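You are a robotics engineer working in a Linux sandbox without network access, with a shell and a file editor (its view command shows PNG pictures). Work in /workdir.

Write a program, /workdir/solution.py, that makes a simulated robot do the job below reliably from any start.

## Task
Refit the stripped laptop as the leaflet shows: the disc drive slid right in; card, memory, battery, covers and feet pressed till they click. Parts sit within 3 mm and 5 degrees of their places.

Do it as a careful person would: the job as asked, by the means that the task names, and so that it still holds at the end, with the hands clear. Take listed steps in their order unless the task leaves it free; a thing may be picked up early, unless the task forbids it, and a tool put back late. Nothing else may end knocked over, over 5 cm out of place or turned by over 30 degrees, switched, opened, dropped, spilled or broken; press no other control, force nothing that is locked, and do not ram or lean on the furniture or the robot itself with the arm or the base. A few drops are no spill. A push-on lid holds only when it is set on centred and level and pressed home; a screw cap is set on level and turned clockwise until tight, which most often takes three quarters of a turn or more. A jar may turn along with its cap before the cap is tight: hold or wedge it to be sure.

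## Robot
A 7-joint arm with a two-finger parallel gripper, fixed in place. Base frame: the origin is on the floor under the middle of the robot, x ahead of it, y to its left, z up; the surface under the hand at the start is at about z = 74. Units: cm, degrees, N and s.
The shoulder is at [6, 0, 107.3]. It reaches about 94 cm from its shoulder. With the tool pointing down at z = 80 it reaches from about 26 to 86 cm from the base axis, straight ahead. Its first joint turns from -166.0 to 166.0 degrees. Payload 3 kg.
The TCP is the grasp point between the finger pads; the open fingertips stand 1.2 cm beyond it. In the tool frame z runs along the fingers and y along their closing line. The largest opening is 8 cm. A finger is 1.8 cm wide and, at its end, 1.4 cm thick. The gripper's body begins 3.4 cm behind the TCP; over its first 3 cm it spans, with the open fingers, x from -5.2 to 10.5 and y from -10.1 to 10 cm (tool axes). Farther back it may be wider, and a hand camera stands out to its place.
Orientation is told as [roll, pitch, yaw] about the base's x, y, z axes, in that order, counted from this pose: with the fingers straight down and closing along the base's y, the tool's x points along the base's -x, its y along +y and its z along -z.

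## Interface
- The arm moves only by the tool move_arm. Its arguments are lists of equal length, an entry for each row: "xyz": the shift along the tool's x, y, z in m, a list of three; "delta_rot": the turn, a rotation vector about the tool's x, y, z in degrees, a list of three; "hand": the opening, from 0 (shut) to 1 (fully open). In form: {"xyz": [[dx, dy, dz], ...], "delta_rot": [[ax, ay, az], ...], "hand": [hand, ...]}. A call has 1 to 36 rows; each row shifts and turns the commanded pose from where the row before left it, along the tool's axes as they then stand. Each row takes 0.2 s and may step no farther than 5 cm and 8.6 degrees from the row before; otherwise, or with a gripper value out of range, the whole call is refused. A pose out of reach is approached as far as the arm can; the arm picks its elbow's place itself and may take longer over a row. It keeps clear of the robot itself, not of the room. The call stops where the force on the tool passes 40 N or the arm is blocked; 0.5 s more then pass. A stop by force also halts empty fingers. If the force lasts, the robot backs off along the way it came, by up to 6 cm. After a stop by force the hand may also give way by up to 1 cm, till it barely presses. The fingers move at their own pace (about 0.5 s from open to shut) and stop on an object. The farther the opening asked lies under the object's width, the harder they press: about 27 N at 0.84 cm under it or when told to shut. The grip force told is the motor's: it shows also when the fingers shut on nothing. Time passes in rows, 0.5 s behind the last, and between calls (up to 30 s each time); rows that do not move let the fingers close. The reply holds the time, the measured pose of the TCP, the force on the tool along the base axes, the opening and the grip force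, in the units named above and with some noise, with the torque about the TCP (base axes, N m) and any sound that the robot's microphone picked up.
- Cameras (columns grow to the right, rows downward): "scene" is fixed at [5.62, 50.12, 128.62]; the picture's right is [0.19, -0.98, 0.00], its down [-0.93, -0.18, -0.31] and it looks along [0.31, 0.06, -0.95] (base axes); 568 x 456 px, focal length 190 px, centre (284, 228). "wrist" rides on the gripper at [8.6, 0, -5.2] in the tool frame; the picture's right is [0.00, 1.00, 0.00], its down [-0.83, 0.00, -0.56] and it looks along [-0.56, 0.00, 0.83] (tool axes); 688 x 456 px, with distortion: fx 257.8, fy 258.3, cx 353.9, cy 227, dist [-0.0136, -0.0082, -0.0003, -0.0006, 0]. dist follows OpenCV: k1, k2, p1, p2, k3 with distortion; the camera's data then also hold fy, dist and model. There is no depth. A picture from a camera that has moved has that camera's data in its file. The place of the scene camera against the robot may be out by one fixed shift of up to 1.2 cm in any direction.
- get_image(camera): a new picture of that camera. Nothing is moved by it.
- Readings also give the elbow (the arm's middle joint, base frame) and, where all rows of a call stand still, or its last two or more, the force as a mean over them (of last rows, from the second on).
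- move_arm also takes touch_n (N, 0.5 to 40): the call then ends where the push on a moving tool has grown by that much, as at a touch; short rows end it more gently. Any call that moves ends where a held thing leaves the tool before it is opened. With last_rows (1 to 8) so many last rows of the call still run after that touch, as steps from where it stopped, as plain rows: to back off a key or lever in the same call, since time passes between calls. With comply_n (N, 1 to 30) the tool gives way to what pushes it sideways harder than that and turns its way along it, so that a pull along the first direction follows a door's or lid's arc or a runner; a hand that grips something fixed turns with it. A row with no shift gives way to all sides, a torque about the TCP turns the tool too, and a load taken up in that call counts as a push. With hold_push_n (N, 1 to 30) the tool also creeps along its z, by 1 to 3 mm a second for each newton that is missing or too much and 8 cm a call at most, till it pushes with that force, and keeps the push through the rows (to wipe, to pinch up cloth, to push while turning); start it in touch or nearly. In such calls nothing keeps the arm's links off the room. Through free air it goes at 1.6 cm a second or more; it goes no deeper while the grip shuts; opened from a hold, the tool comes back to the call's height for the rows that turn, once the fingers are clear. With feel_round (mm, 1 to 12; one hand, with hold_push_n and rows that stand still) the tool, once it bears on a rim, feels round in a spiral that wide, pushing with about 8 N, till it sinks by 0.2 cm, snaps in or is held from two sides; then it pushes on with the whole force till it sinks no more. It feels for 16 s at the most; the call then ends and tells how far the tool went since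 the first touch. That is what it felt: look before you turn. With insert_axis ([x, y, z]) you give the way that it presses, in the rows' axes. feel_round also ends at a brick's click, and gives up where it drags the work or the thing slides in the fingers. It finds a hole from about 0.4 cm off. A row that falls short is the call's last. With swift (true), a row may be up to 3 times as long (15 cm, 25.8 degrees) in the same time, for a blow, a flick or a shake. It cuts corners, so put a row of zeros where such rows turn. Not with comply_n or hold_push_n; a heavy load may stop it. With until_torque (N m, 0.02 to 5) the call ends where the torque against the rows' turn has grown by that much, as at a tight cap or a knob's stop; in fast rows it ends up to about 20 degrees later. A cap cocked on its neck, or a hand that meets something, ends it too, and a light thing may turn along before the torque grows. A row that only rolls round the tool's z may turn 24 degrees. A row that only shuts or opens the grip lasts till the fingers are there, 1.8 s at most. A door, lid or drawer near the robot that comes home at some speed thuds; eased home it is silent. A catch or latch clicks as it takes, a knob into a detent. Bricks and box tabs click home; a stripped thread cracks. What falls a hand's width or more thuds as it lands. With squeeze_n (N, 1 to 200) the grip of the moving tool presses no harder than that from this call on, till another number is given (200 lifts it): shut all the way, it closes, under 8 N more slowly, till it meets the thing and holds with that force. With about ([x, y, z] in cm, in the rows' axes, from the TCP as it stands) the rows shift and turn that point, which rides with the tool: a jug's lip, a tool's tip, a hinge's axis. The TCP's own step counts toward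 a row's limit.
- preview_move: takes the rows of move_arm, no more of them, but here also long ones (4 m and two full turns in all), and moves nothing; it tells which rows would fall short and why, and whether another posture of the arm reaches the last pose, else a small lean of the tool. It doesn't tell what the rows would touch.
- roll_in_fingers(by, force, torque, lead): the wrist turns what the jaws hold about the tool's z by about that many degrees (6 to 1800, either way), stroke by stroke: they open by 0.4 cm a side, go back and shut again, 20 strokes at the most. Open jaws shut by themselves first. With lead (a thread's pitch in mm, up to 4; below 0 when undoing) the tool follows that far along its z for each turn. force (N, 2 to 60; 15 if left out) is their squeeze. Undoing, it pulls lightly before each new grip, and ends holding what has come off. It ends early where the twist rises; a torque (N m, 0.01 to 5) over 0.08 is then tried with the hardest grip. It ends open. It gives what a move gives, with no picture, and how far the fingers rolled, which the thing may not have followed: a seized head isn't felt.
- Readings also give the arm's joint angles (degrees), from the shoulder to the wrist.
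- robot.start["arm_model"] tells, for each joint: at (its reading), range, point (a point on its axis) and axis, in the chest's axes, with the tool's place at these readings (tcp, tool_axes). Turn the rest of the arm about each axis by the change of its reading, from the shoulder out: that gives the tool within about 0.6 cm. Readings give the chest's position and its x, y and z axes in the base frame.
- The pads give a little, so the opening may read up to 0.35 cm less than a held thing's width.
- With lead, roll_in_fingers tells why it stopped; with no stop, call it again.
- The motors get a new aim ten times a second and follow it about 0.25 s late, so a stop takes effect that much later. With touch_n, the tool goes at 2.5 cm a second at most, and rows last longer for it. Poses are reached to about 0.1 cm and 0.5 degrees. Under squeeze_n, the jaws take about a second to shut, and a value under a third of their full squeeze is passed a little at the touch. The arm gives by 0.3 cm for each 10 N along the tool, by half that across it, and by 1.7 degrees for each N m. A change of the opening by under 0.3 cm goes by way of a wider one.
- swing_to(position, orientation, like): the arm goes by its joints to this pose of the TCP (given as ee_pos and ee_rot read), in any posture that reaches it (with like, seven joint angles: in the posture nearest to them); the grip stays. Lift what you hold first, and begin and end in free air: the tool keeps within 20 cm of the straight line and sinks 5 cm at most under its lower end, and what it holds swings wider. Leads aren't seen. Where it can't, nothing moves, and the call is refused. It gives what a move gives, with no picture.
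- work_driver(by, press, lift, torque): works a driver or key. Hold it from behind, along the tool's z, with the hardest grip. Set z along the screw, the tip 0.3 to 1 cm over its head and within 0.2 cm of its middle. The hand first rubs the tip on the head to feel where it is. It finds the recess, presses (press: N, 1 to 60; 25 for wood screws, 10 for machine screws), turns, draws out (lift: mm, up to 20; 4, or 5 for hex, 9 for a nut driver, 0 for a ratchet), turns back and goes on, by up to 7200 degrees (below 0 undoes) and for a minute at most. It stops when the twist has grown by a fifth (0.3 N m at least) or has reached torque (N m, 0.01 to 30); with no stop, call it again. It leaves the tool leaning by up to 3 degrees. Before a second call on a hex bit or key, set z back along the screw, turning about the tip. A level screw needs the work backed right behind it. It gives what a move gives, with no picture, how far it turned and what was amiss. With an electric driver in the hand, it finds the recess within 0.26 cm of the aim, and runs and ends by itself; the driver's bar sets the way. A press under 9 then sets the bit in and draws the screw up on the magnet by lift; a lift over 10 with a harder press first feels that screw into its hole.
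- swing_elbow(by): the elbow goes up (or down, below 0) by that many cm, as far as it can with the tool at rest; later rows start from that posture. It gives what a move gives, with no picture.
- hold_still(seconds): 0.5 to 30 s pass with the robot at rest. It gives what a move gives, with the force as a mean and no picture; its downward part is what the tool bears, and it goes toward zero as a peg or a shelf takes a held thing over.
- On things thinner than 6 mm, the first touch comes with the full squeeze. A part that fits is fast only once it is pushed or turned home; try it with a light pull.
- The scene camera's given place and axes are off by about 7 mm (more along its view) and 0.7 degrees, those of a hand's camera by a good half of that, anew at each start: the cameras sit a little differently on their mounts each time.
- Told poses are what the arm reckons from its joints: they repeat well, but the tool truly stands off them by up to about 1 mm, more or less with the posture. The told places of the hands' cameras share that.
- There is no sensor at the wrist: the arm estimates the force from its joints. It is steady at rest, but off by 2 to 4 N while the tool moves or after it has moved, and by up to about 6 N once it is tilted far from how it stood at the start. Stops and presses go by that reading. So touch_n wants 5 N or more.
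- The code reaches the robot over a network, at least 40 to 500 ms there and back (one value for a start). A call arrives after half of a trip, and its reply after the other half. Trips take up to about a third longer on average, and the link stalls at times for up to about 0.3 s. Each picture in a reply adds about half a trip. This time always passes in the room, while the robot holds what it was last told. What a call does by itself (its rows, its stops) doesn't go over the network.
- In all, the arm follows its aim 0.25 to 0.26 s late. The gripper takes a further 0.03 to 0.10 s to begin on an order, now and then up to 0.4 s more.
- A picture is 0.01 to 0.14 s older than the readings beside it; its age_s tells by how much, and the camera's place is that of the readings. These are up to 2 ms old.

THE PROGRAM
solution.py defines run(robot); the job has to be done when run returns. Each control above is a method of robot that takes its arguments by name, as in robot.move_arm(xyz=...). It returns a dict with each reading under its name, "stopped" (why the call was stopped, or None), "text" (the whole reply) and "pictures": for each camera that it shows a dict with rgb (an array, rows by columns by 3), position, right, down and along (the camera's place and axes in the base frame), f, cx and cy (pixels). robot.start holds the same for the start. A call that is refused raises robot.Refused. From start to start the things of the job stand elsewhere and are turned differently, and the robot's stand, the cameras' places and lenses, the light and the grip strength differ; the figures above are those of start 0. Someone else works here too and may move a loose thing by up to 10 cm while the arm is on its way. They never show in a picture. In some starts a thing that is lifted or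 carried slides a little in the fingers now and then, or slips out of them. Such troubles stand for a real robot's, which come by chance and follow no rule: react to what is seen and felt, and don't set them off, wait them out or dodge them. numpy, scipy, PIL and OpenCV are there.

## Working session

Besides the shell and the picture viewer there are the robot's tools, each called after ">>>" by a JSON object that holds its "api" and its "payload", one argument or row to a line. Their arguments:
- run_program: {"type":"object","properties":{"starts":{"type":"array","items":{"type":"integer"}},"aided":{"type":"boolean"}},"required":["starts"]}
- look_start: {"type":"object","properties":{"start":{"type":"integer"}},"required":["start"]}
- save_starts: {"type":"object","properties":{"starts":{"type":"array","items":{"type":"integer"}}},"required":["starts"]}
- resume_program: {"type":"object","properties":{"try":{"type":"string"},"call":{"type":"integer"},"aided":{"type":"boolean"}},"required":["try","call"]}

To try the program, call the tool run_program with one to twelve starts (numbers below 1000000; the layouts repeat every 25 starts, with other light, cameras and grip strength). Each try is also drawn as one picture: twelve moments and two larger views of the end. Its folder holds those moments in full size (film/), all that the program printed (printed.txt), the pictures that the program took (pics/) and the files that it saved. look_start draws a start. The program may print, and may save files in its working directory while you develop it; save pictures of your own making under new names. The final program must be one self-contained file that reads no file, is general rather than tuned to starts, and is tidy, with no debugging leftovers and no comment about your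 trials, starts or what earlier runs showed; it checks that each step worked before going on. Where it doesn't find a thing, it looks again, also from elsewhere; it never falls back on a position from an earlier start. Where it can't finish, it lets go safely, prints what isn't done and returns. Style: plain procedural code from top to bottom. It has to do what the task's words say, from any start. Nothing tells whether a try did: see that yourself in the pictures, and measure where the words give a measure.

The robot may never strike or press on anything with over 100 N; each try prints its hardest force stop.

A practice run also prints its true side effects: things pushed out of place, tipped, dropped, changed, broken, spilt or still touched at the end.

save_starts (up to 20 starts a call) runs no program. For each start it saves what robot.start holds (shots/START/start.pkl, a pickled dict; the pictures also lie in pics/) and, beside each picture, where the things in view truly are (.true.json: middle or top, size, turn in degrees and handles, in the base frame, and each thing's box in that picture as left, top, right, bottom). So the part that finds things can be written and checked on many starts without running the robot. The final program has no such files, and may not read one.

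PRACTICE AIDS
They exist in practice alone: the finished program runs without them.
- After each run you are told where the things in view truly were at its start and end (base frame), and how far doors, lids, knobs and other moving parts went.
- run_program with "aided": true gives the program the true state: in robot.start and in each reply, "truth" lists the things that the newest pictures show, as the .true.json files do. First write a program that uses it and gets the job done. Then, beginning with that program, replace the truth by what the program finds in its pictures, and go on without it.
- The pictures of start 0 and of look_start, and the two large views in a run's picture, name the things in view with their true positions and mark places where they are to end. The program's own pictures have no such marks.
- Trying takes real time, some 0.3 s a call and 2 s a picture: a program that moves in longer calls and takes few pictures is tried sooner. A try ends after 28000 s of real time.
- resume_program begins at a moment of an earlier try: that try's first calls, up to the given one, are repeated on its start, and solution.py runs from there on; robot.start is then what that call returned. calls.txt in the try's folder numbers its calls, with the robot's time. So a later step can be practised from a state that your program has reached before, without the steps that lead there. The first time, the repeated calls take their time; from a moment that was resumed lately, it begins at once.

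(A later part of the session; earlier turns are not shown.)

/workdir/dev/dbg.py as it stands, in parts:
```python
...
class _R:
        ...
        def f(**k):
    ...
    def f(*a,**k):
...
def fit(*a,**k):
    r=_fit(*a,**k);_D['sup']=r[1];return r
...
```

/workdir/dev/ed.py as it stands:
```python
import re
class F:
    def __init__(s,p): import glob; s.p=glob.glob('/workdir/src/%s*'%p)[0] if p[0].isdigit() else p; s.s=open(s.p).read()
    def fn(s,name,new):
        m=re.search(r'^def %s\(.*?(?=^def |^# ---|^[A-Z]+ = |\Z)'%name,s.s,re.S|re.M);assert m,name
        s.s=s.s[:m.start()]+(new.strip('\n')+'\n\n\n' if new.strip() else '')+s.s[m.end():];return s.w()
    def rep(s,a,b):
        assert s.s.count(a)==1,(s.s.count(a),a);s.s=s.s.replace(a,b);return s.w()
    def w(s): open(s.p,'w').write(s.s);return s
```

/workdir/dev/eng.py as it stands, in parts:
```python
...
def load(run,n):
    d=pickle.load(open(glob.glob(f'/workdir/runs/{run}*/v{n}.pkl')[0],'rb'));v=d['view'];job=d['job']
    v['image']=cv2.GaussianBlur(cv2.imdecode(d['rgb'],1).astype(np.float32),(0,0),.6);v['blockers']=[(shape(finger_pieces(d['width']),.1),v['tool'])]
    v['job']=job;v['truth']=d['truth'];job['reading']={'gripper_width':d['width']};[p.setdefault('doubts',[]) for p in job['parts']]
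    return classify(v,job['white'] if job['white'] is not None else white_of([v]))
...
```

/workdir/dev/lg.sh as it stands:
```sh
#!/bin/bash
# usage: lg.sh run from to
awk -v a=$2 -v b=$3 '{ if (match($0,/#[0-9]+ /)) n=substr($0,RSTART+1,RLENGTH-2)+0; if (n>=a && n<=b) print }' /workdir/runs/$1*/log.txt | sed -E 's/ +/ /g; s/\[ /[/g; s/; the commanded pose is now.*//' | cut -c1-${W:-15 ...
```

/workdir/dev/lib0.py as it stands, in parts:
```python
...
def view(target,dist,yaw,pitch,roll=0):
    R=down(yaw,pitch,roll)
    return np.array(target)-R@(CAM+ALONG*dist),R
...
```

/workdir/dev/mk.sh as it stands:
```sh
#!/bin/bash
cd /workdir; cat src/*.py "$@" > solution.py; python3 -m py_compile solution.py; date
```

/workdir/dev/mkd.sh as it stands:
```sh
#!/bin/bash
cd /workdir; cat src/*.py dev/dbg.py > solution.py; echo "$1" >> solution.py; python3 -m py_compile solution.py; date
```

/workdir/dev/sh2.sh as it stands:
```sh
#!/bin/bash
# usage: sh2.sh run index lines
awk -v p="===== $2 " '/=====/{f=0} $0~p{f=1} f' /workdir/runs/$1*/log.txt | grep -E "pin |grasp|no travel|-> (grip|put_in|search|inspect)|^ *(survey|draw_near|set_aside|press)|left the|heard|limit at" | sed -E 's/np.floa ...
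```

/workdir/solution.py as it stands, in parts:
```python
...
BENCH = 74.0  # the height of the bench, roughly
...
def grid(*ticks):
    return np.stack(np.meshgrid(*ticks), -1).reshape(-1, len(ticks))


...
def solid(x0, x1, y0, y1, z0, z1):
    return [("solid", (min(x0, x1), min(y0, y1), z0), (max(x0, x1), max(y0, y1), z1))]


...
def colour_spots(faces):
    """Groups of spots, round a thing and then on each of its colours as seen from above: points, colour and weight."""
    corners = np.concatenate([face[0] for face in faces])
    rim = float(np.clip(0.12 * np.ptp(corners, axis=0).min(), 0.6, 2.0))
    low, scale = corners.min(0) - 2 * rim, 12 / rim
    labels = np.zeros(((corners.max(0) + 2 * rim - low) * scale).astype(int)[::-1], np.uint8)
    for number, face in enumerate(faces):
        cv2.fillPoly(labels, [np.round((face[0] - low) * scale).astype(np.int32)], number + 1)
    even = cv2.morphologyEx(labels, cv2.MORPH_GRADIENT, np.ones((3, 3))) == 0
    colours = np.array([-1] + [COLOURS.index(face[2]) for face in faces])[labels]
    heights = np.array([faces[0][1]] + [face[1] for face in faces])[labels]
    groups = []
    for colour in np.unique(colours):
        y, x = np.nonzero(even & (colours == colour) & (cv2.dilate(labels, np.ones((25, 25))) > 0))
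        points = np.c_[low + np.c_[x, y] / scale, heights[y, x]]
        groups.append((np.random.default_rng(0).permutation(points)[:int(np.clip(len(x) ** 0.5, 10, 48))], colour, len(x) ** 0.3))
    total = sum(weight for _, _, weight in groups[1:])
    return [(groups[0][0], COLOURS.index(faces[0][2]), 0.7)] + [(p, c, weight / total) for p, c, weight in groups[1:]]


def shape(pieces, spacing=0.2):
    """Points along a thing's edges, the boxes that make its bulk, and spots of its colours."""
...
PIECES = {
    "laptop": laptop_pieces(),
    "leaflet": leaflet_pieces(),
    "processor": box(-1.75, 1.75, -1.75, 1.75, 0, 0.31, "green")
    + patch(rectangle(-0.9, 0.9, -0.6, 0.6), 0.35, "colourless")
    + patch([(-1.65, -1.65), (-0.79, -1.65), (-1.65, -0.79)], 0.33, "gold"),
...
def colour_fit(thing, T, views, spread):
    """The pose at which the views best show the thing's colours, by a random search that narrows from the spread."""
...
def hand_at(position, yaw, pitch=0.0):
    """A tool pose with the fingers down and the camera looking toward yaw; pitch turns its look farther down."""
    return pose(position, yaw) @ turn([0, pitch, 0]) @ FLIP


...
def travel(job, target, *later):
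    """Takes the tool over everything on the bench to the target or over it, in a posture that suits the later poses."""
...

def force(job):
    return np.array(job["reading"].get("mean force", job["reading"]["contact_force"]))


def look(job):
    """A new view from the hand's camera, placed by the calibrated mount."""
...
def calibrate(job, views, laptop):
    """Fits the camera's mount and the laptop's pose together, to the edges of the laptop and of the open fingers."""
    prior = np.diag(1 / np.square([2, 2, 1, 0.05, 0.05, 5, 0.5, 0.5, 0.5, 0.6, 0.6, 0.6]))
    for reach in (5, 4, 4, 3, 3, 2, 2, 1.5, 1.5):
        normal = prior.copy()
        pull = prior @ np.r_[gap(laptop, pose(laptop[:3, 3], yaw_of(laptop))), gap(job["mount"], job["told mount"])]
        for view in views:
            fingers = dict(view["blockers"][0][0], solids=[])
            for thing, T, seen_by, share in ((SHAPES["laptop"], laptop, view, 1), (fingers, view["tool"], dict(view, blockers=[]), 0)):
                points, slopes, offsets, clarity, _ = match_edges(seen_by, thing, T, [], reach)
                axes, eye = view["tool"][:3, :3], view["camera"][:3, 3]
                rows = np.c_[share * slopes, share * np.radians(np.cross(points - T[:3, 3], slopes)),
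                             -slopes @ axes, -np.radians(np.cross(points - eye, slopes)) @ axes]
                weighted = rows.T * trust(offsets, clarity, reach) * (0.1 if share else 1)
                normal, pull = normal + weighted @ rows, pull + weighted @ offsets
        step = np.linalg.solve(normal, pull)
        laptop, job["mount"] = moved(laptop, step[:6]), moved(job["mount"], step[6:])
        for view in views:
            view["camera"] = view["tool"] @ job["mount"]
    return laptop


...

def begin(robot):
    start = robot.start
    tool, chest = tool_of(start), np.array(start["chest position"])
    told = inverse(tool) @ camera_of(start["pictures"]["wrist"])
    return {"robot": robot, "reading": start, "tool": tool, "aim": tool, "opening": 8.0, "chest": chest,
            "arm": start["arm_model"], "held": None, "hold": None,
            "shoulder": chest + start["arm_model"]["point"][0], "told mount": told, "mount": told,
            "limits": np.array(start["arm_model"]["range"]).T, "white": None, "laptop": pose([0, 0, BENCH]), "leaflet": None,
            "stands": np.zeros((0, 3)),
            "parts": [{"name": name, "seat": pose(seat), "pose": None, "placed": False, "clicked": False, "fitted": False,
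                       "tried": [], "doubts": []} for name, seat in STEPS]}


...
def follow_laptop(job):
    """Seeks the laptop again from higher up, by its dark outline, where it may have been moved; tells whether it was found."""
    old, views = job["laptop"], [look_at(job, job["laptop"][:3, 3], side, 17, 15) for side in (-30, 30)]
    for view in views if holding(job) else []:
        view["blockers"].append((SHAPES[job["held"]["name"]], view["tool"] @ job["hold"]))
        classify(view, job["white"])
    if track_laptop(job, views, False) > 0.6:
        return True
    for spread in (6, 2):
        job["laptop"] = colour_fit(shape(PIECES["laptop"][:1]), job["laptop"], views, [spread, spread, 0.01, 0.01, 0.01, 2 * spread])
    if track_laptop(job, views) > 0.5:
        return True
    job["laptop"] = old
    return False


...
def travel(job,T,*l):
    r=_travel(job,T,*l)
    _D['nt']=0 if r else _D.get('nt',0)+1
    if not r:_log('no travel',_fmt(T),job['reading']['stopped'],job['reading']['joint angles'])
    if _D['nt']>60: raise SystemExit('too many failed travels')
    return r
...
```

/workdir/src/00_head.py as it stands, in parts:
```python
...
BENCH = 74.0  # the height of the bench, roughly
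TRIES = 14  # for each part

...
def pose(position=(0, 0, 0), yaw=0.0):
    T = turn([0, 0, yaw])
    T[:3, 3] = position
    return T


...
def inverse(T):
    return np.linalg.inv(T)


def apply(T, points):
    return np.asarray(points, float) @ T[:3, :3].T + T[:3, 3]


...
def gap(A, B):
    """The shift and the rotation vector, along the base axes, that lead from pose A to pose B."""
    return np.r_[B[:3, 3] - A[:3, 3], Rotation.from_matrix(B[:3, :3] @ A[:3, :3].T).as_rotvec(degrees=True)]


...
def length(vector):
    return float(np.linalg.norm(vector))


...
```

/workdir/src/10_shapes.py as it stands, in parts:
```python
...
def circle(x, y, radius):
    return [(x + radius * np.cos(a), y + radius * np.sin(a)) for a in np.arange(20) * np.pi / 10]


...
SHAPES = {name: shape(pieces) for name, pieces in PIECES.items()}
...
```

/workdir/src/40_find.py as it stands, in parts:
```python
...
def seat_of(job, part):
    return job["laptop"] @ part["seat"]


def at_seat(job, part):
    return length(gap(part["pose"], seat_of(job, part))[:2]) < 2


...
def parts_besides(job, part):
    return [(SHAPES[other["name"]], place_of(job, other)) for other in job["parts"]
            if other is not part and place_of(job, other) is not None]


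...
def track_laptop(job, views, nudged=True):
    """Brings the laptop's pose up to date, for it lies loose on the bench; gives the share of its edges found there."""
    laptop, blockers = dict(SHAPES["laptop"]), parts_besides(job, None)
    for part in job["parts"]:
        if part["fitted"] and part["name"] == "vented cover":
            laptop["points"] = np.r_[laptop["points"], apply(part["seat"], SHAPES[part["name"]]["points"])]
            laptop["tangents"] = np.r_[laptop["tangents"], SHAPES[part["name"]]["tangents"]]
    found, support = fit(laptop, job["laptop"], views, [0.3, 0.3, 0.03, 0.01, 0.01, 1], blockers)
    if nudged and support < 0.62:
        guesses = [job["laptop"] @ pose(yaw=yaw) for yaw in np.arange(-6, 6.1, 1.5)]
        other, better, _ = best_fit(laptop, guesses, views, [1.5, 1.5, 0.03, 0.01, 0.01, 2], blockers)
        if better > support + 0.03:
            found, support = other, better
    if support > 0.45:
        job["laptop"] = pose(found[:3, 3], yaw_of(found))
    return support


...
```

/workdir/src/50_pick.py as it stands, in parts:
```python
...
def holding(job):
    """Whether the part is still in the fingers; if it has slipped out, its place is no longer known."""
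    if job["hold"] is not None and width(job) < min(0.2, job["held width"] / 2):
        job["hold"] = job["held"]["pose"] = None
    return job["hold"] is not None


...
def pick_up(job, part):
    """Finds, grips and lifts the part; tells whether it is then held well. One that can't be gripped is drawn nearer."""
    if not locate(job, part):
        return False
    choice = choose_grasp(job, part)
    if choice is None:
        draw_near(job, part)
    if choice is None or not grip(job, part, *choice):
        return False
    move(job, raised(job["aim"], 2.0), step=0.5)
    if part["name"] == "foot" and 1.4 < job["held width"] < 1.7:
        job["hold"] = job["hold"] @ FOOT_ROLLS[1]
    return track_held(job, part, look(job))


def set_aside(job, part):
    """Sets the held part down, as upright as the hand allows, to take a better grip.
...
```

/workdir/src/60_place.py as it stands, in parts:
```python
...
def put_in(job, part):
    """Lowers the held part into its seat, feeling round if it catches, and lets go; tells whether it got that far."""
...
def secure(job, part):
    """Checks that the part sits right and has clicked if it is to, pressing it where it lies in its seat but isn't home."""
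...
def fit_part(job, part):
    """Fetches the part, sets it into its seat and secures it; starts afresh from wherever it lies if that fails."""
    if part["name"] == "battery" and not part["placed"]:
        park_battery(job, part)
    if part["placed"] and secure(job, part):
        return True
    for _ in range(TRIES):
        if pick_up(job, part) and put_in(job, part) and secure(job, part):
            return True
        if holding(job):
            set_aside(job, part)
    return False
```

```bash
cd /workdir && W=130 dev/lg.sh 040_start239 274 297 | grep -v refit | head -40; cat > dev/tl.py <<'E'
exec(open('/workdir/dev/eng.py').read())
import re
def lap(job):
    laptop, blockers = dict(SHAPES["laptop"]), parts_besides(job, None)
    for part in job["parts"]:
        if part["fitted"] and part["name"] == "vented cover":
            laptop["points"] = np.r_[laptop["points"], apply(part["seat"], SHAPES[part["name"]]["points"])]
            laptop["tangents"] = np.r_[laptop["tangents"], SHAPES[part["name"]]["tangents"]]
    return laptop,blockers
for run in sys.argv[1:]:
  for path in sorted(glob.glob(f'/workdir/runs/{run}*/log.txt')):
    t=open(path).read();run=path.split('/')[-2];N=0;t0=time.time()
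    for m in re.findall(r'laptop \[.* s [0-9.]+ \((v[v0-9,]+)\)',t):
        vs=[load(run,int(x[1:])) for x in m.split(',')];job=vs[-1]['job']
        b=[t for v in vs for t in v['truth'] or [] if t['name']=='stripped laptop']
        laptop,bl=lap(job)
        F=[fit(laptop,job['laptop']@pose([x,y,0]),vs,[0.3,0.3,0.03,0.01,0.01,1],bl) for x,y in ((0,0),(.3,0),(-.3,0),(0,.3),(0,-.3))]
        k=np.argmax([f[1] for f in F]);N+=1
        if length(gap(F[0][0],F[k][0])[:2])>0.05:
            print(run,m,'s %.2f -> %.2f'%(F[0][1],F[k][1]),'moved',gap(np.eye(4),inverse(F[0][0])@F[k][0])[[0,1,5]],'err',*([apply(inverse(F[i][0]),b[0]['centre'])[:2] for i in(0,k)] if b else []),flush=True)
    print(run,N,'%.0fs'%(time.time()-t0),flush=True)
E
timeout 550 python3 dev/tl.py 040_start239 030_start105 033_start122 030_start117 039_start133 036_start132
```

```text
 #275 mo t476 [0.66 -6.86 4.28 0.3 10. 90.43] F [-0.7 -0.4 0.6] w 2.9
 #276 mo t477 [0.56 -6.78 4.27 0.3 10. 90.43] F [0. -0.4 0.5] w 2.9
 #277 mo t478 [0.65 -6.88 4.26 0.3 10. 90.33] F [-1.9 0.1 -1.4] w 2.9
 #278 mo t480 [0.58 -6.78 4.28 0.3 10. 90.33] F [1.5 0.1 0.8] w 2.9
 #279 mo t481 [0.59 -6.8 4.06 0.3 10. 90.43] F [-0.4 0.3 1.3] w 2.9
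 ease_in [0.62 -6.83 3.48 0.32 10.37 90.28] (0.8, np.float64(0.56)) left 0.58
 #280 mo t482 [0.58 -6.8 4.07 0.3 10.4 90.43] F [0.8 -0.2 -0.3] w 3.4
 #281 mo t484 [0.65 -6.42 6.21 0.3 10.4 90.43] F [0.8 -0.9 -3. ] w 3.4
-> put_in True
inspect memory
 #282 mo t485 [0.65 -6.43 7.54 0.3 10.4 90.43] F [2.1 0.9 -1.4] w 3.4
 #284 mo t489 [3.52 -6.13 7.47 0.1 0.1 56.15] F [-1. 0. -1.3] w 8.0
 #287 mo t494 [3.48 -6.14 7.49 0.1 -0.1 155.85] F [1.2 -1.2 -0.1] w 8.0
 laptop [40.63 -20.88 73.99] -135.35 s 0.63 (v285,v288) 0.6276433680089635
 pin memory ([0.27 -6.98 2.44 0.07 0.8 0.23],0.89) (v285,v288)
-> inspect [-0.33 0.02 0.14 0.07 0.81 0.23]
press memory 0.45
 #290 mo t501 [0.61 -7. 7.52 0. 0. 90.05] F [2.6 0.9 -0.1] w 0.0
 #291 mo t503 [0.23 -7.03 4.41 -0. 0.1 90.05] F [0.2 -0.9 0.8] w 0.0
 #292 mo t504 [0.27 -6.93 4.57 0. 0. 90.05] F [1.7 2.8 -1. ] w 0.0
 #293 mo t506 [0.27 -6.97 4.51 -0. 0.1 90.05] F [0.1 2.3 -0.2] w 0.0
 #294 mo t507 [0.27 -6.96 4.23 0. 0. 90.05] F [0.2 0.4 1.3] w 0.0
 #295 mo t508 [0.24 -6.98 3.94 0. 0. 90.05] F [1.9 -0.6 -0.4] w 0.0
 #296 mo t509 [0.24 -6.98 3.8 0. 0. 90.05] F [2. -0.4 6.7] w 0.0 ('heard', 'snap')
 ease_in [0.27 -6.98 3.82 0. 0. 90. ] (np.float64(0.6431067736020424), -0.45, 0.45) left -0.02
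 #297 mo t511 [0.25 -7.05 6.3 -0. 0.1 90.05] F [2. 1.2 1.6] w 0.0
-> press None
===== 6 disk call 297
locate disk
040_start239 v285,v288 s 0.63 -> 0.81 moved [-0.29 -0.    0.  ] err [-0.31  0.06] [-0.03  0.06]
040_start239 v322 s 0.63 -> 0.67 moved [-0.33 -0.01  0.06] err [-0.32  0.08] [0.02 0.09]
040_start239 v324 s 0.71 -> 0.75 moved [-0.3  -0.01  0.07] err [-0.35  0.05] [-0.04  0.06]
040_start239 v334,v337 s 0.64 -> 0.76 moved [-0.27  0.   -0.02] err [-0.29  0.11] [-0.02  0.11]
040_start239 v359,v362 s 0.64 -> 0.76 moved [-0.27  0.    0.  ] err [-0.28  0.12] [-0.01  0.11]
040_start239 v383,v386 s 0.65 -> 0.76 moved [-0.27  0.   -0.01] err [-0.3   0.08] [-0.03  0.08]
040_start239 23 18s
030_start105 v401 s 0.26 -> 0.47 moved [-0.    0.19  0.05] err [-0.06  0.2 ] [-0.05  0.01]
030_start105 v667 s 0.78 -> 0.83 moved [-0.03 -0.12 -0.26] err [-0.01  0.08] [0.01 0.2 ]
030_start105 44 24s
033_start122 v249,v252 s 0.58 -> 0.80 moved [-0.29  0.01 -0.06] err [-0.34  0.  ] [-0.05 -0.01]
033_start122 v282 s 0.40 -> 0.68 moved [-0.34 -0.   -0.01] err [-0.35  0.  ] [-0.01  0.  ]
033_start122 v739 s 0.55 -> 0.84 moved [ 0.01 -0.22 -0.02] err [ 0.06 -0.22] [ 0.05 -0.  ]
033_start122 v741 s 0.62 -> 0.72 moved [ 0.01 -0.23 -0.06] err [-0.06 -0.3 ] [-0.07 -0.07]
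033_start122 v750 s 0.66 -> 0.78 moved [-0.   -0.23 -0.02] err [-0.08 -0.28] [-0.08 -0.05]
033_start122 46 25s
030_start117 v336,v339 s 0.69 -> 0.83 moved [-0.22  0.   -0.02] err [-0.29  0.  ] [-0.07  0.  ]
030_start117 v811 s 0.71 -> 0.79 moved [ 0.06 -0.03 -0.27] err [-0.1   0.03] [-0.16  0.06]
030_start117 43 27s
039_start133 v451 s 0.29 -> 0.44 moved [-0.    0.21  0.02] err [-0.06  0.04] [-0.06 -0.18]
039_start133 40 23s
036_start132 v526 s 0.49 -> 0.52 moved [ 0.23  0.02 -0.03] err [-0.02 -0.14] [-0.26 -0.16]
036_start132 v654 s 0.62 -> 0.79 moved [-0.01 -0.18 -0.19] err [ 0.02 -0.23] [ 0.03 -0.05]
036_start132 v656 s 0.67 -> 0.68 moved [ 0.01 -0.16 -0.  ] err [ 0.01 -0.21] [-0.   -0.06]
036_start132 v677 s 0.75 -> 0.75 moved [-0.   -0.17 -0.01] err [ 0.09 -0.18] [ 0.09 -0.01]
036_start132 42 23s
```

```bash
cd /workdir && dev/sh2.sh 040_start275 12 120 | grep -v -- "-> grip True"; echo; dev/sh2.sh 040_start250 12 120 | grep -v -- "-> grip True"
```

```text
 pin foot ([41.79 -17.7 -0.18 -0.13 0.1 162.65],0.62) (v603,v606)
grasp ((0, (0.0), (0.0)), '[41.79 -17.7 1.67 0.13 -0.1 -17.35]', 3.2, 'lift', (0.0))
-> put_in False
set_aside foot
 pin foot ([-26.96 -8.33 2.18 90.11 0.26 1.7 ],0.57) (v636,v639)
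grasp ((1, (0.0), (0.0)), '[-26.89 -10.45 3.08 -0.18 43.11 -88.2 ]', 4.2, 'lift', None)
-> put_in False
set_aside foot
 no travel [-27.1 -9.68 4.01 -0.04 -34.93 89.93] None [105.1, 34.8, 1.1, 116.9, -86.7, 36.7, -43.3]
 pin foot ([-27.08 -9.23 1.43 -0.21 -0.06 -150.19],0.62) (v673,v678)
grasp ((0, (0.0), (0.0)), '[-27.07 -9.24 3.28 -0.21 -0.06 -150.19]', 3.2, 'lift', (0.0))
-> put_in True
 pin foot ([-13.48 8.79 2.65 0.09 0.01 0.31],0.54) (v708,v711)
-> inspect [0. 0.03 -0.08 2.41 0.48 0.24]
press foot 0.45
 pin foot ([-13.5 8.79 2.66 0.04 -0.01 0.17],0.54) (v729,v732)
-> inspect [-0.01 0.03 -0.06 2.63 0.11 -0.01]
 pin foot ([-13.5 8.8 4.26 -2.65 -0.18 178.18],0.67) (v735,v738)
grasp ((1, (0.0), (0.0)), '[-13.53 7.88 4.74 -0.2 49.65 -91.9 ]', 4.2, 'lift', None)
-> put_in False
set_aside foot
 pin foot ([-27.08 -9.87 2.16 89.84 -0.1 178.92],0.54) (v774,v777)
 pin foot ([-26.55 -9.88 1.61 0.47 90.21 92.35],0.55) (v781,v784)
 pin foot ([-55.76 32.98 0.07 -0. 0.01 91.82],0.50) (v781,v784)
 pin foot ([-9.39 7.98 3.21 0.06 0.04 91.68],0.53) (v781,v784)
 pin foot ([-27.08 -9.07 1.34 -0.1 -0.27 -179.57],0.65) (v781,v784)
 pin foot ([-27.08 -9.07 1.33 -0.12 -0.28 -179.56],0.65) (v781,v784)
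 -> search True
 pin foot ([-27.04 -9.06 1.35 -0.05 -0.14 179.41],0.53) (v788,v791)
grasp ((0, (0.0), (0.0)), '[-27.04 -9.06 3.2 -0.05 -0.14 179.41]', 3.2, 'lift', (0.0))
-> put_in False
set_aside foot
 pin foot ([-27.18 -8.25 2.17 89.86 0.52 0.21],0.58) (v816,v819)
grasp ((1, (0.0), (0.0)), '[-27.15 -10.37 3.07 -0.37 42.86 -89.59]', 4.2, 'lift', None)
-> put_in False
set_aside foot
 pin foot ([-27.06 -9.23 1.45 -0.36 0.03 -179.8 ],0.55) (v846,v849)
grasp ((0, (0.0), (0.0)), '[-27.06 -9.24 3.3 -0.36 0.03 -179.8 ]', 3.2, 'lift', (0.0))
-> put_in True
 pin foot ([-13.48 8.82 2.65 0.12 -0.06 0.78],0.55) (v885,v888)
-> inspect [0.02 0.04 -0.06 1.38 0.07 0.76]
press foot 0.45
 pin foot ([-13.53 8.83 2.65 0.03 0.04 0.63],0.55) (v906,v909)
-> inspect [-0.04 0.07 -0.07 2.4 0.4 0.65]
 pin foot ([-13.53 8.84 4.2 -2.46 -0.36 179.54],0.67) (v912,v915)
grasp ((0, (0.0), (0.25)), '[-14.42 8.81 4.97 -2.76 46.6 178.47]', 3.2, 'lift', None)
-> put_in False
set_aside foot
 pin foot ([-26.62 -8.24 2.65 -0.45 90.1 -114.14],0.60) (v949,v952)
grasp ((0, (0.0), (0.0)), '[-27.48 -10.19 3.26 -0.35 60.1 -114.02]', 3.2, 'lift', (0.0))
 #1002 mo t1306 [-14.21 8.77 4.85 -0.09 -31.8 0.08] F [3.9 -5.7 5.8] w 1.32 ('heard', 'snap')
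-> put_in True

 pin foot ([41.56 -17.83 -0.17 -0.05 -0.05 160.88],0.63) (v746,v749)
grasp ((0, (0.0), (0.0)), '[41.56 -17.83 1.68 0.05 0.05 -19.12]', 3.2, 'lift', (0.0))
-> put_in False
set_aside foot
 pin foot ([-27.26 -8.24 2.12 90.18 0.49 0.79],0.59) (v776,v779)
grasp ((1, (0.0), (0.0)), '[-27.22 -10.35 3.01 -0.35 43.19 -89.02]', 4.2, 'lift', None)
-> put_in False
set_aside foot
 pin foot ([-27.25 -9.31 1.42 -0.05 0.03 -177.47],0.56) (v811,v814)
grasp ((0, (0.0), (0.0)), '[-27.25 -9.31 3.27 -0.05 0.03 -177.47]', 3.2, 'lift', (0.0))
-> put_in True
 pin foot ([-13.54 8.81 2.64 0.18 -0.07 -0.31],0.50) (v848,v851)
-> inspect [-0.03 0.06 -0.08 2.56 -0.96 -0.62]
press foot 0.45
 pin foot ([-13.54 8.77 2.67 0.1 -0.12 0.46],0.50) (v871,v874)
-> inspect [-0.03 0.01 -0.06 2.63 -0.77 -0.13]
 pin foot ([-13.52 8.77 4.2 -2.68 0.71 178.85],0.65) (v877,v880)
grasp ((0, (0.0), (0.25)), '[-14.43 8.76 4.96 -3.01 47.67 177.68]', 3.2, 'lift', None)
-> put_in False
set_aside foot
 pin foot ([-26.79 -8.39 2.66 -0.2 90.05 -113.86],0.58) (v910,v913)
grasp ((0, (0.0), (0.0)), '[-27.65 -10.34 3.28 -0.15 60.05 -113.81]', 3.2, 'lift', (0.0))
 #943 mo t1464 [-14.06 8.79 4.92 -0.27 -29.2 0.41] F [-0.1 -1.1 1.6] w 1.33 ('heard', 'snap')
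-> put_in True
```

```bash
cd /workdir && cat > /tmp/e.py <<'E'
exec(open('dev/ed.py').read())
F('40').rep('''    found, support = fit(laptop, job["laptop"], views, [0.3, 0.3, 0.03, 0.01, 0.01, 1], blockers)
''','''    fits = [fit(laptop, job["laptop"] @ pose([x, y, 0]), views, [0.3, 0.3, 0.03, 0.01, 0.01, 1], blockers)
            for x, y in [(0, 0), *circle(0, 0, 0.3)[::5]]]
    found, support = max(fits, key=lambda other: other[1] + 0.05 * (other is fits[0]))
''')
F('40').rep('''def at_seat(job, part):
    return length(gap(part["pose"], seat_of(job, part))[:2]) < 2
''','''def at_seat(job, part, distance=2.0):
    return part["pose"] is not None and length(gap(part["pose"], seat_of(job, part))[:2]) < distance
''')
F('50').rep('''    if choice is None:
        draw_near''','''    if choice is None and not at_seat(job, part, 0.45):
        draw_near''')
F('60').rep('''        if pick_up(job, part) and put_in(job, part) and secure(job, part):
            return True
        if holding(job):
            set_aside(job, part)
    return False
''','''        if pick_up(job, part):
            put_in(job, part)
        if holding(job):
            set_aside(job, part)
        elif at_seat(job, part, 0.45):
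            part["placed"] = True
            if secure(job, part):
                return True
    return False
''')
F('00').rep('TRIES = 14','TRIES = 20')
E
python3 /tmp/e.py; ls runs/040_start239/job*; sed -n '255,262p' runs/040_start239/calls.txt; grep -n "=====" runs/040_start239/log.txt; dev/sh2.sh 040_start238 11 30;  W=200 dev/lg.sh 040_start238 608 616; dev/sh2.sh 040_start238 12 40
```

```text
runs/040_start239/job0_40.pkl
runs/040_start239/job1_78.pkl
runs/040_start239/job2_114.pkl
runs/040_start239/job3_156.pkl
runs/040_start239/job4_200.pkl
runs/040_start239/job5_251.pkl
runs/040_start239/job6_297.pkl
255 440.3 s move_arm
256 440.6 s get_image
257 443.8 s swing_to
258 444.9 s move_arm
259 445.3 s get_image
260 456.9 s swing_to
261 458.5 s move_arm
262 458.8 s get_image
49:===== 0 processor call 40
99:===== 1 fan call 78
149:===== 2 heat pipe call 114
198:===== 3 card call 156
257:===== 4 memory call 200
320:===== 5 memory call 251
382:===== 6 disk call 297
 pin foot ([-13.86 15.99 -0.07 -0.65 0.02 -166.79],0.72) (v583,v588)
grasp ((1, (0.0), (0.0)), '[-13.85 15.96 1.78 -0.02 -0.65 103.21]', 4.2, 'lift', (0.0))
-> grip True
 #613 mo t1026 [13.52 8.77 4.47 -0.1 -2.9 89.97] F [-1.4 3. 4.1] w 2.34 ('heard', 'snap')
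 #615 mo t1028 [13.53 8.7 4.5 -0. -2.8 89.97] F [-0.4 1.5 7.3] w 3.39 ('stopped in row 1', 'the force on the tool passed
-> put_in True
 #609 mo t1020 [13.49 8.67 5.46 -0.1 -2.9 89.97] F [-0.4 0.4 1.6] w 2.34
 #610 mo t1022 [13.51 8.66 5.19 -0.1 -2.9 90.07] F [0.1 0.5 1.5] w 2.34
 #611 mo t1023 [13.5 8.68 4.93 -0.1 -2.9 90.07] F [0.1 0.7 2. ] w 2.34
 #612 mo t1024 [13.52 8.75 4.7 -0.1 -3. 90.07] F [-0.6 4. 2.7] w 2.34
 #613 mo t1026 [13.52 8.77 4.47 -0.1 -2.9 89.97] F [-1.4 3. 4.1] w 2.34 ('heard', 'snap')
 ease_in [13.52 8.66 4.6 -0.16 -3.07 90.06] (0.8, np.float64(-0.28)) left -0.13
 #614 mo t1027 [13.52 8.77 4.47 -0.1 -2.9 89.97] F [-1. 3.1 3.9] w 2.34
 #615 mo t1028 [13.53 8.7 4.5 -0. -2.8 89.97] F [-0.4 1.5 7.3] w 3.39 ('stopped in row 1', 'the force on the tool passed its limit at 40 N (the readings are from after the stop); the commanded pose is
 #616 mo t1030 [13.55 8.6 6.64 0. -2.9 89.97] F [-0.3 -0.1 1.2] w 2.81
-> put_in True
===== 12 foot call 616
locate foot
 survey -25
 pin foot ([39.03 6.11 0.25 -0.19 0.01 125.06],0.60) 
 -> search True
 pin foot ([39. 6.12 0.25 -0.34 -0.15 125.83],0.52) (v658,v661)
 pin foot ([39.03 6.12 0.31 -0.14 0.11 123.19],0.58) (v665,v668)
 pin foot ([39.03 6.12 0.38 -0.16 0.05 122.8 ],0.58) (v665,v668)
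 pin foot ([39.02 6.11 0.39 -0.17 0.13 123.84],0.58) (v665,v668)
 pin foot ([10.94 10.94 1.4 -0. -0.02 179.51],0.67) (v665,v668)
 -> search True
 pin foot ([39.13 6.12 0.1 -0.06 0.09 122.71],0.57) (v682,v687)
 pin foot ([3.41 5.02 4.29 0. 90.06 87.65],0.53) (v682,v687)
 pin foot ([3.41 5.02 4.3 0.01 90.06 87.65],0.53) (v682,v687)
 pin foot ([-2.76 5.05 4.4 0.01 89.98 89.53],0.46) (v682,v687)
 survey -25
 pin foot ([39.04 6.11 0.24 -0.36 -0.11 125.01],0.63) 
 -> search True
 pin foot ([38.99 6.13 0.25 -0.67 -0.17 125.1 ],0.53) (v714,v717)
grasp ((0, (0.0), (0.0)), '[38.98 6.11 2.1 -0.67 -0.17 125.1 ]', 3.2, 'lift', (0.0))
-> grip True
 #741 mo t1285 [-13.52 8.8 4.47 -0. -2.3 179.57] F [-3.4 0.8 1.7] w 1.33 ('heard', 'snap')
-> put_in True
```

```bash
cd /workdir && dev/mkd.sh "LIMIT=3000;GO_ON=False;VERBOSE=True;RESUME='/workdir/runs/040_start239/job5_251.pkl'"
```

```text
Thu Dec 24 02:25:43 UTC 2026
```

>>> {"api": "resume_program", "payload": {
  "try": "040_start239",
  "call": 251,
  "aided": true
}}

```text
start 239: the program ran to its end; ended at 1119 s after 429 calls; force stops 1, the hardest at 40 N; side effects: none; picture: runs/041_start239/film.png
truly, at the start (base frame, cm): laptop processor middle [13.6, -30.2, 75.2], turned -142.0 degrees; heat pipe middle [73.6, -9.5, 75.9], turned -135.0 degrees; laptop fan middle [9.8, -34.5, 75.8], turned -135.0 degrees; small solid-state disk middle [11.7, -45.9, 75.7], turned -45.0 degrees; slim disc drive middle [52.2, 6.6, 76.2], turned 117.0 degrees; wireless card middle [4.6, -39.1, 75.5], turned -136.0 degrees; laptop memory stick middle [21.3, -34.7, 75.4], turned -141.0 degrees; laptop memory stick middle [16.2, -40.0, 75.4], turned -123.0 degrees; long battery pack middle [71.1, 20.8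, 74.9], turned -29.0 degrees; vented bay cover middle [65.0, -5.3, 75.8], turned -135.0 degrees; plain bay cover middle [28.5, -51.4, 75.8], turned -135.0 degrees; push-in foot middle [47.8, -36.5, 74.8], turned -96.0 degrees; push-in foot middle [0.0, -42.1, 74.8], turned 147.0 degrees; stripped laptop middle [40.7, -20.9, 75.6], turned -135.0 degrees; leaflet middle [66.8, -42.3, 87.3], turned -130.0 degrees
truly, at the end (base frame, cm): slim disc drive middle [45.6, -10.8, 76.1], turned -135.0 degrees; long battery pack middle [47.0, -27.2, 76.4], turned -135.0 degrees; vented bay cover middle [36.7, -26.2, 77.5], turned -135.0 degrees; plain bay cover middle [31.0, -20.4, 77.5], turned -135.0 degrees; push-in foot middle [37.2, -36.5, 77.5], turned -135.0 degrees; push-in foot middle [56.4, -17.5, 77.5], turned -135.0 degrees; stripped laptop middle [40.6, -20.8, 75.6], turned -135.0 degrees; leaflet middle [66.8, -42.3, 87.3], turned -130.0 degrees
5 memory 251 OK grip put_ insp:0.03,0.01,0.14,0.01,0.58,0.7 snap pres
6 disk 301 OK grip put_ insp:0,0.01,0.02,-0.18,-0.04,0.11
7 drive 340 OK FORCE#354 line line star push
8 vented cover 439 OK grip snap put_
9 plain cover 470 OK grip snap put_
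10 battery 504 OK grip put_ grip put_ insp:-0.02,0.04,0.53,0.11,-0.2,0.08 snap pres
11 foot 599 OK grip snap put_
12 foot 639 OK grip snap put_
fitted 13 clicks 8 calls 680 t 1118.0 real 425 L [ 40.52 -20.77  74.07] -135.40
```

```bash
cd /workdir && dev/mkd.sh "LIMIT=3000;GO_ON=False;VERBOSE=True;ONLY=[6];RESUME='/workdir/runs/040_start239/job6_297.pkl'"
```

```text
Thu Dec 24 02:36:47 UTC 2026
```

>>> {"api": "resume_program", "payload": {
  "try": "040_start239",
  "call": 297,
  "aided": true
}}

```text
start 239: the program ran to its end; ended at 584 s after 47 calls; force stops 0; side effects: none; picture: runs/042_start239/film.png
truly, at the start (base frame, cm): laptop processor middle [13.6, -30.2, 75.2], turned -142.0 degrees; heat pipe middle [73.6, -9.5, 75.9], turned -135.0 degrees; laptop fan middle [9.8, -34.5, 75.8], turned -135.0 degrees; small solid-state disk middle [11.7, -45.9, 75.7], turned -45.0 degrees; slim disc drive middle [52.2, 6.6, 76.2], turned 117.0 degrees; wireless card middle [4.6, -39.1, 75.5], turned -136.0 degrees; laptop memory stick middle [21.3, -34.7, 75.4], turned -141.0 degrees; laptop memory stick middle [16.2, -40.0, 75.4], turned -123.0 degrees; long battery pack middle [71.1, 20.8, 74.9], turned -29.0 degrees; vented bay cover middle [65.0, -5.3, 75.8], turned -135.0 degrees; plain bay cover middle [28.5, -51.4, 75.8], turned -135.0 degrees; push-in foot middle [47.8, -36.5, 74.8], turned -96.0 degrees; push-in foot middle [0.0, -42.1, 74.8], turned 147.0 degrees; stripped laptop middle [40.7, -20.9, 75.6], turned -135.0 degrees; leaflet middle [66.8, -42.3, 87.3], turned -130.0 degrees
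truly, at the end (base frame, cm): heat pipe middle [37.8, -26.2, 76.3], turned -136.0 degrees; laptop fan middle [33.0, -28.9, 76.2], turned -135.0 degrees; small solid-state disk middle [27.7, -23.9, 76.5], turned -135.0 degrees; slim disc drive middle [52.2, 6.6, 76.2], turned 117.0 degrees; wireless card middle [36.2, -24.9, 76.4], turned -135.0 degrees; laptop memory stick middle [35.5, -16.1, 76.4], turned -135.0 degrees; laptop memory stick middle [32.2, -19.4, 76.4], turned -135.0 degrees; long battery pack middle [71.1, 20.8, 74.9], turned -29.0 degrees; vented bay cover middle [65.0, -5.3, 75.8], turned -135.0 degrees; plain bay cover middle [28.5, -51.4, 75.8], turned -135.0 degrees; push-in foot middle [47.8, -36.5, 74.8], turned -96.0 degrees; push-in foot middle [0.0, -42.1, 74.8], turned 147.0 degrees; stripped laptop middle [40.9, -20.7, 75.6], turned -135.0 degrees; leaflet middle [66.8, -42.3, 87.3], turned -130.0 degrees
6 disk 297 OK grip put_ insp:0.02,0.01,0.03,-0.25,-0.01,0.11
fitted 7 clicks 3 calls 344 t 583.0 real 42 L [ 40.82 -20.63  74.01] -135.30
```

```bash
cd /workdir && dev/mk.sh && python3 - <<'E'
import ast,re,collections
s=open('solution.py').read();t=ast.parse(s)
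names=collections.Counter(n.id for n in ast.walk(t) if isinstance(n,ast.Name) and isinstance(n.ctx,ast.Load))
for n in t.body:
    if isinstance(n,ast.FunctionDef):
        if not names[n.name]: print('unused',n.name)
        loads={m.id for m in ast.walk(n) if isinstance(m,ast.Name) and isinstance(m.ctx,ast.Load)}
        st={m.id for m in ast.walk(n) if isinstance(m,ast.Name) and isinstance(m.ctx,ast.Store)}|{a.arg for a in n.args.args}
        if st-loads-{'_'}: print(n.name,st-loads-{'_'})
    if isinstance(n,ast.Assign) and not names[n.targets[0].id]: print('unused',n.targets[0].id)
for i,l in enumerate(s.split('\n')):
    if len(l)>128: print(i+1,len(l),l)
print(re.findall(r'\n{4,}',s), [m for m in re.findall(r'[^\n]\n\n?def \w+',s)])
for k in set(re.findall(r'job\["([\w ]+)"\]',s))|set(re.findall(r'"([\w ]+)":',s[s.index('def begin'):s.index('def begin')+900])): print(k,s.count('"%s"'%k),end='; ')
E
tail -5 solution.py | cat -A | cut -c1-80
```

```text
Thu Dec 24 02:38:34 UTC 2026
unused force
unused run
125 130         groups.append((np.random.default_rng(0).permutation(points)[:int(np.clip(len(x) ** 0.5, 10, 48))], colour, len(x) ** 0.3))
152 131     pieces += solid(-2.9, 16.1, -11.1, 4.9, 1, 1.7) + solid(-1.26, 2.86, -0.85, 3.25, 1, 1.96) + solid(4.65, 7.95, -2, 1.4, 1, 2.2)
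844 135             for thing, T, seen_by, share in ((SHAPES["laptop"], laptop, view, 1), (fingers, view["tool"], dict(view, blockers=[]), 0)):
940 129     return np.r_[fingers, fingers * [1, -1, 1, 1], grid(np.linspace(-4, 3.2, 7), np.linspace(-10, 10, 17), (-3.6, -8, -12), 0.6),
989 130         if not travel(job, hand_at(apply(pose([*job["shoulder"][:2], BENCH + 18], toward), [distance, 0, 0]), toward + side, 12)):
1040 133         job["laptop"] = colour_fit(shape(PIECES["laptop"][:1]), job["laptop"], views, [spread, spread, 0.01, 0.01, 0.01, 2 * spread])
1589 132     loops = [clear @ pose([0.6 * np.cos(a / 4.5), 1.2 * np.sin(a / 4.5), 0], a) for a in np.linspace(yaw, 0, int(abs(yaw) / 3) + 2)]
[] ['s\n\ndef pose', 's\n\ndef camera_of', 's\n\ndef within', 'e\n\ndef seat_of', 'p\n\ndef ease_of', 'g\n\ndef seating', 'e\n\ndef drag', 'b\n\ndef run']
opening 3; held 5; shoulder 5; held width 4; seat 6; stands 3; tool 43; laptop 65; robot 6; name 55; aim 21; held support 3; clicked 7; hold 19; tried 7; views 2; pose 52; placed 8; before bay 3; leaflet 13; white 8; mount 9; doubts 5; told mount 5; reading 7; chest 2; arm 2; fitted 7; parts 8; limits 3;             break$
        part["fitted"] = True$
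    look_at(job, job["laptop"][:3, 3], 0, 18, 20)$
    missing = [part["name"] for part in job["parts"] if not part["fitted"]]$
    print("Not fitted: " + ", ".join(missing) + "." if missing else "All parts a
```

```bash
cd /workdir && cat > /tmp/e.py <<'E'
exec(open('dev/ed.py').read())
F('30').rep('''def force(job):
    return np.array(job["reading"].get("mean force", job["reading"]["contact_force"]))


''','')
F('10').rep('''        points = np.c_[low + np.c_[x, y] / scale, heights[y, x]]
        groups.append((np.random.default_rng(0).permutation(points)[:int(np.clip(len(x) ** 0.5, 10, 48))], colour, len(x) ** 0.3))
''','''        points = np.random.default_rng(0).permutation(np.c_[low + np.c_[x, y] / scale, heights[y, x]])
        groups.append((points[:int(np.clip(len(x) ** 0.5, 10, 48))], colour, len(x) ** 0.3))
''')
F('10').rep('''solid(-1.26, 2.86, -0.85, 3.25, 1, 1.96) + solid(4.65, 7.95, -2, 1.4, 1, 2.2)
''','''solid(-1.26, 2.86, -0.85, 3.25, 1, 1.96)
    pieces += solid(4.65, 7.95, -2, 1.4, 1, 2.2)
''')
F('30').rep('''            fingers = dict(view["blockers"][0][0], solids=[])
            for thing, T, seen_by, share in ((SHAPES["laptop"], laptop, view, 1), (fingers, view["tool"], dict(view, blockers=[]), 0)):
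''','''            fingers, bare = dict(view["blockers"][0][0], solids=[]), dict(view, blockers=[])
            for thing, T, seen_by, share in ((SHAPES["laptop"], laptop, view, 1), (fingers, view["tool"], bare, 0)):
''')
F('40').rep('''    return np.r_[fingers, fingers * [1, -1, 1, 1], grid(np.linspace(-4, 3.2, 7), np.linspace(-10, 10, 17), (-3.6, -8, -12), 0.6),
                 grid(np.linspace(7.5, 10.5, 4), np.linspace(-2.2, 2.2, 5), (-4, -8), 0.6), wrist]
''','''    body = grid(np.linspace(-4, 3.2, 7), np.linspace(-10, 10, 17), (-3.6, -8, -12), 0.6)
    camera = grid(np.linspace(7.5, 10.5, 4), np.linspace(-2.2, 2.2, 5), (-4, -8), 0.6)
    return np.r_[fingers, fingers * [1, -1, 1, 1], body, camera, wrist]
''')
F('40').rep('''        if not travel(job, hand_at(apply(pose([*job["shoulder"][:2], BENCH + 18], toward), [distance, 0, 0]), toward + side, 12)):
''','''        position = apply(pose([*job["shoulder"][:2], BENCH + 18], toward), [distance, 0, 0])
        if not travel(job, hand_at(position, toward + side, 12)):
''')
F('40').rep('''    for spread in (6, 2):
        job["laptop"] = colour_fit(shape(PIECES["laptop"][:1]), job["laptop"], views, [spread, spread, 0.01, 0.01, 0.01, 2 * spread])
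''','''    slab = shape(PIECES["laptop"][:1])
    for spread in (6, 2):
        job["laptop"] = colour_fit(slab, job["laptop"], views, [spread, spread, 0.01, 0.01, 0.01, 2 * spread])
''')
F('70').rep('''    loops = [clear @ pose([0.6 * np.cos(a / 4.5), 1.2 * np.sin(a / 4.5), 0], a) for a in np.linspace(yaw, 0, int(abs(yaw) / 3) + 2)]
''','''    angles = np.linspace(yaw, 0, int(abs(yaw) / 3) + 2)
    loops = [clear @ pose([0.6 * np.cos(angle / 4.5), 1.2 * np.sin(angle / 4.5), 0], angle) for angle in angles]
''')
E
python3 /tmp/e.py; cp -r src src_v4; dev/mk.sh; grep -n "force(" solution.py; grep -n -i -E "start [0-9]|trial|debug|layout|truth|open\(" solution.py; wc solution.py
```

```text
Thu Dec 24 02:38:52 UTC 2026
1214:def room_to_open(job, part, tool, breadth, margin):
1223:        if room_to_open(job, part, raised(seat_of(job, part) @ grasp, lift), breadth, margin):
 1654 11582 86122 solution.py
```

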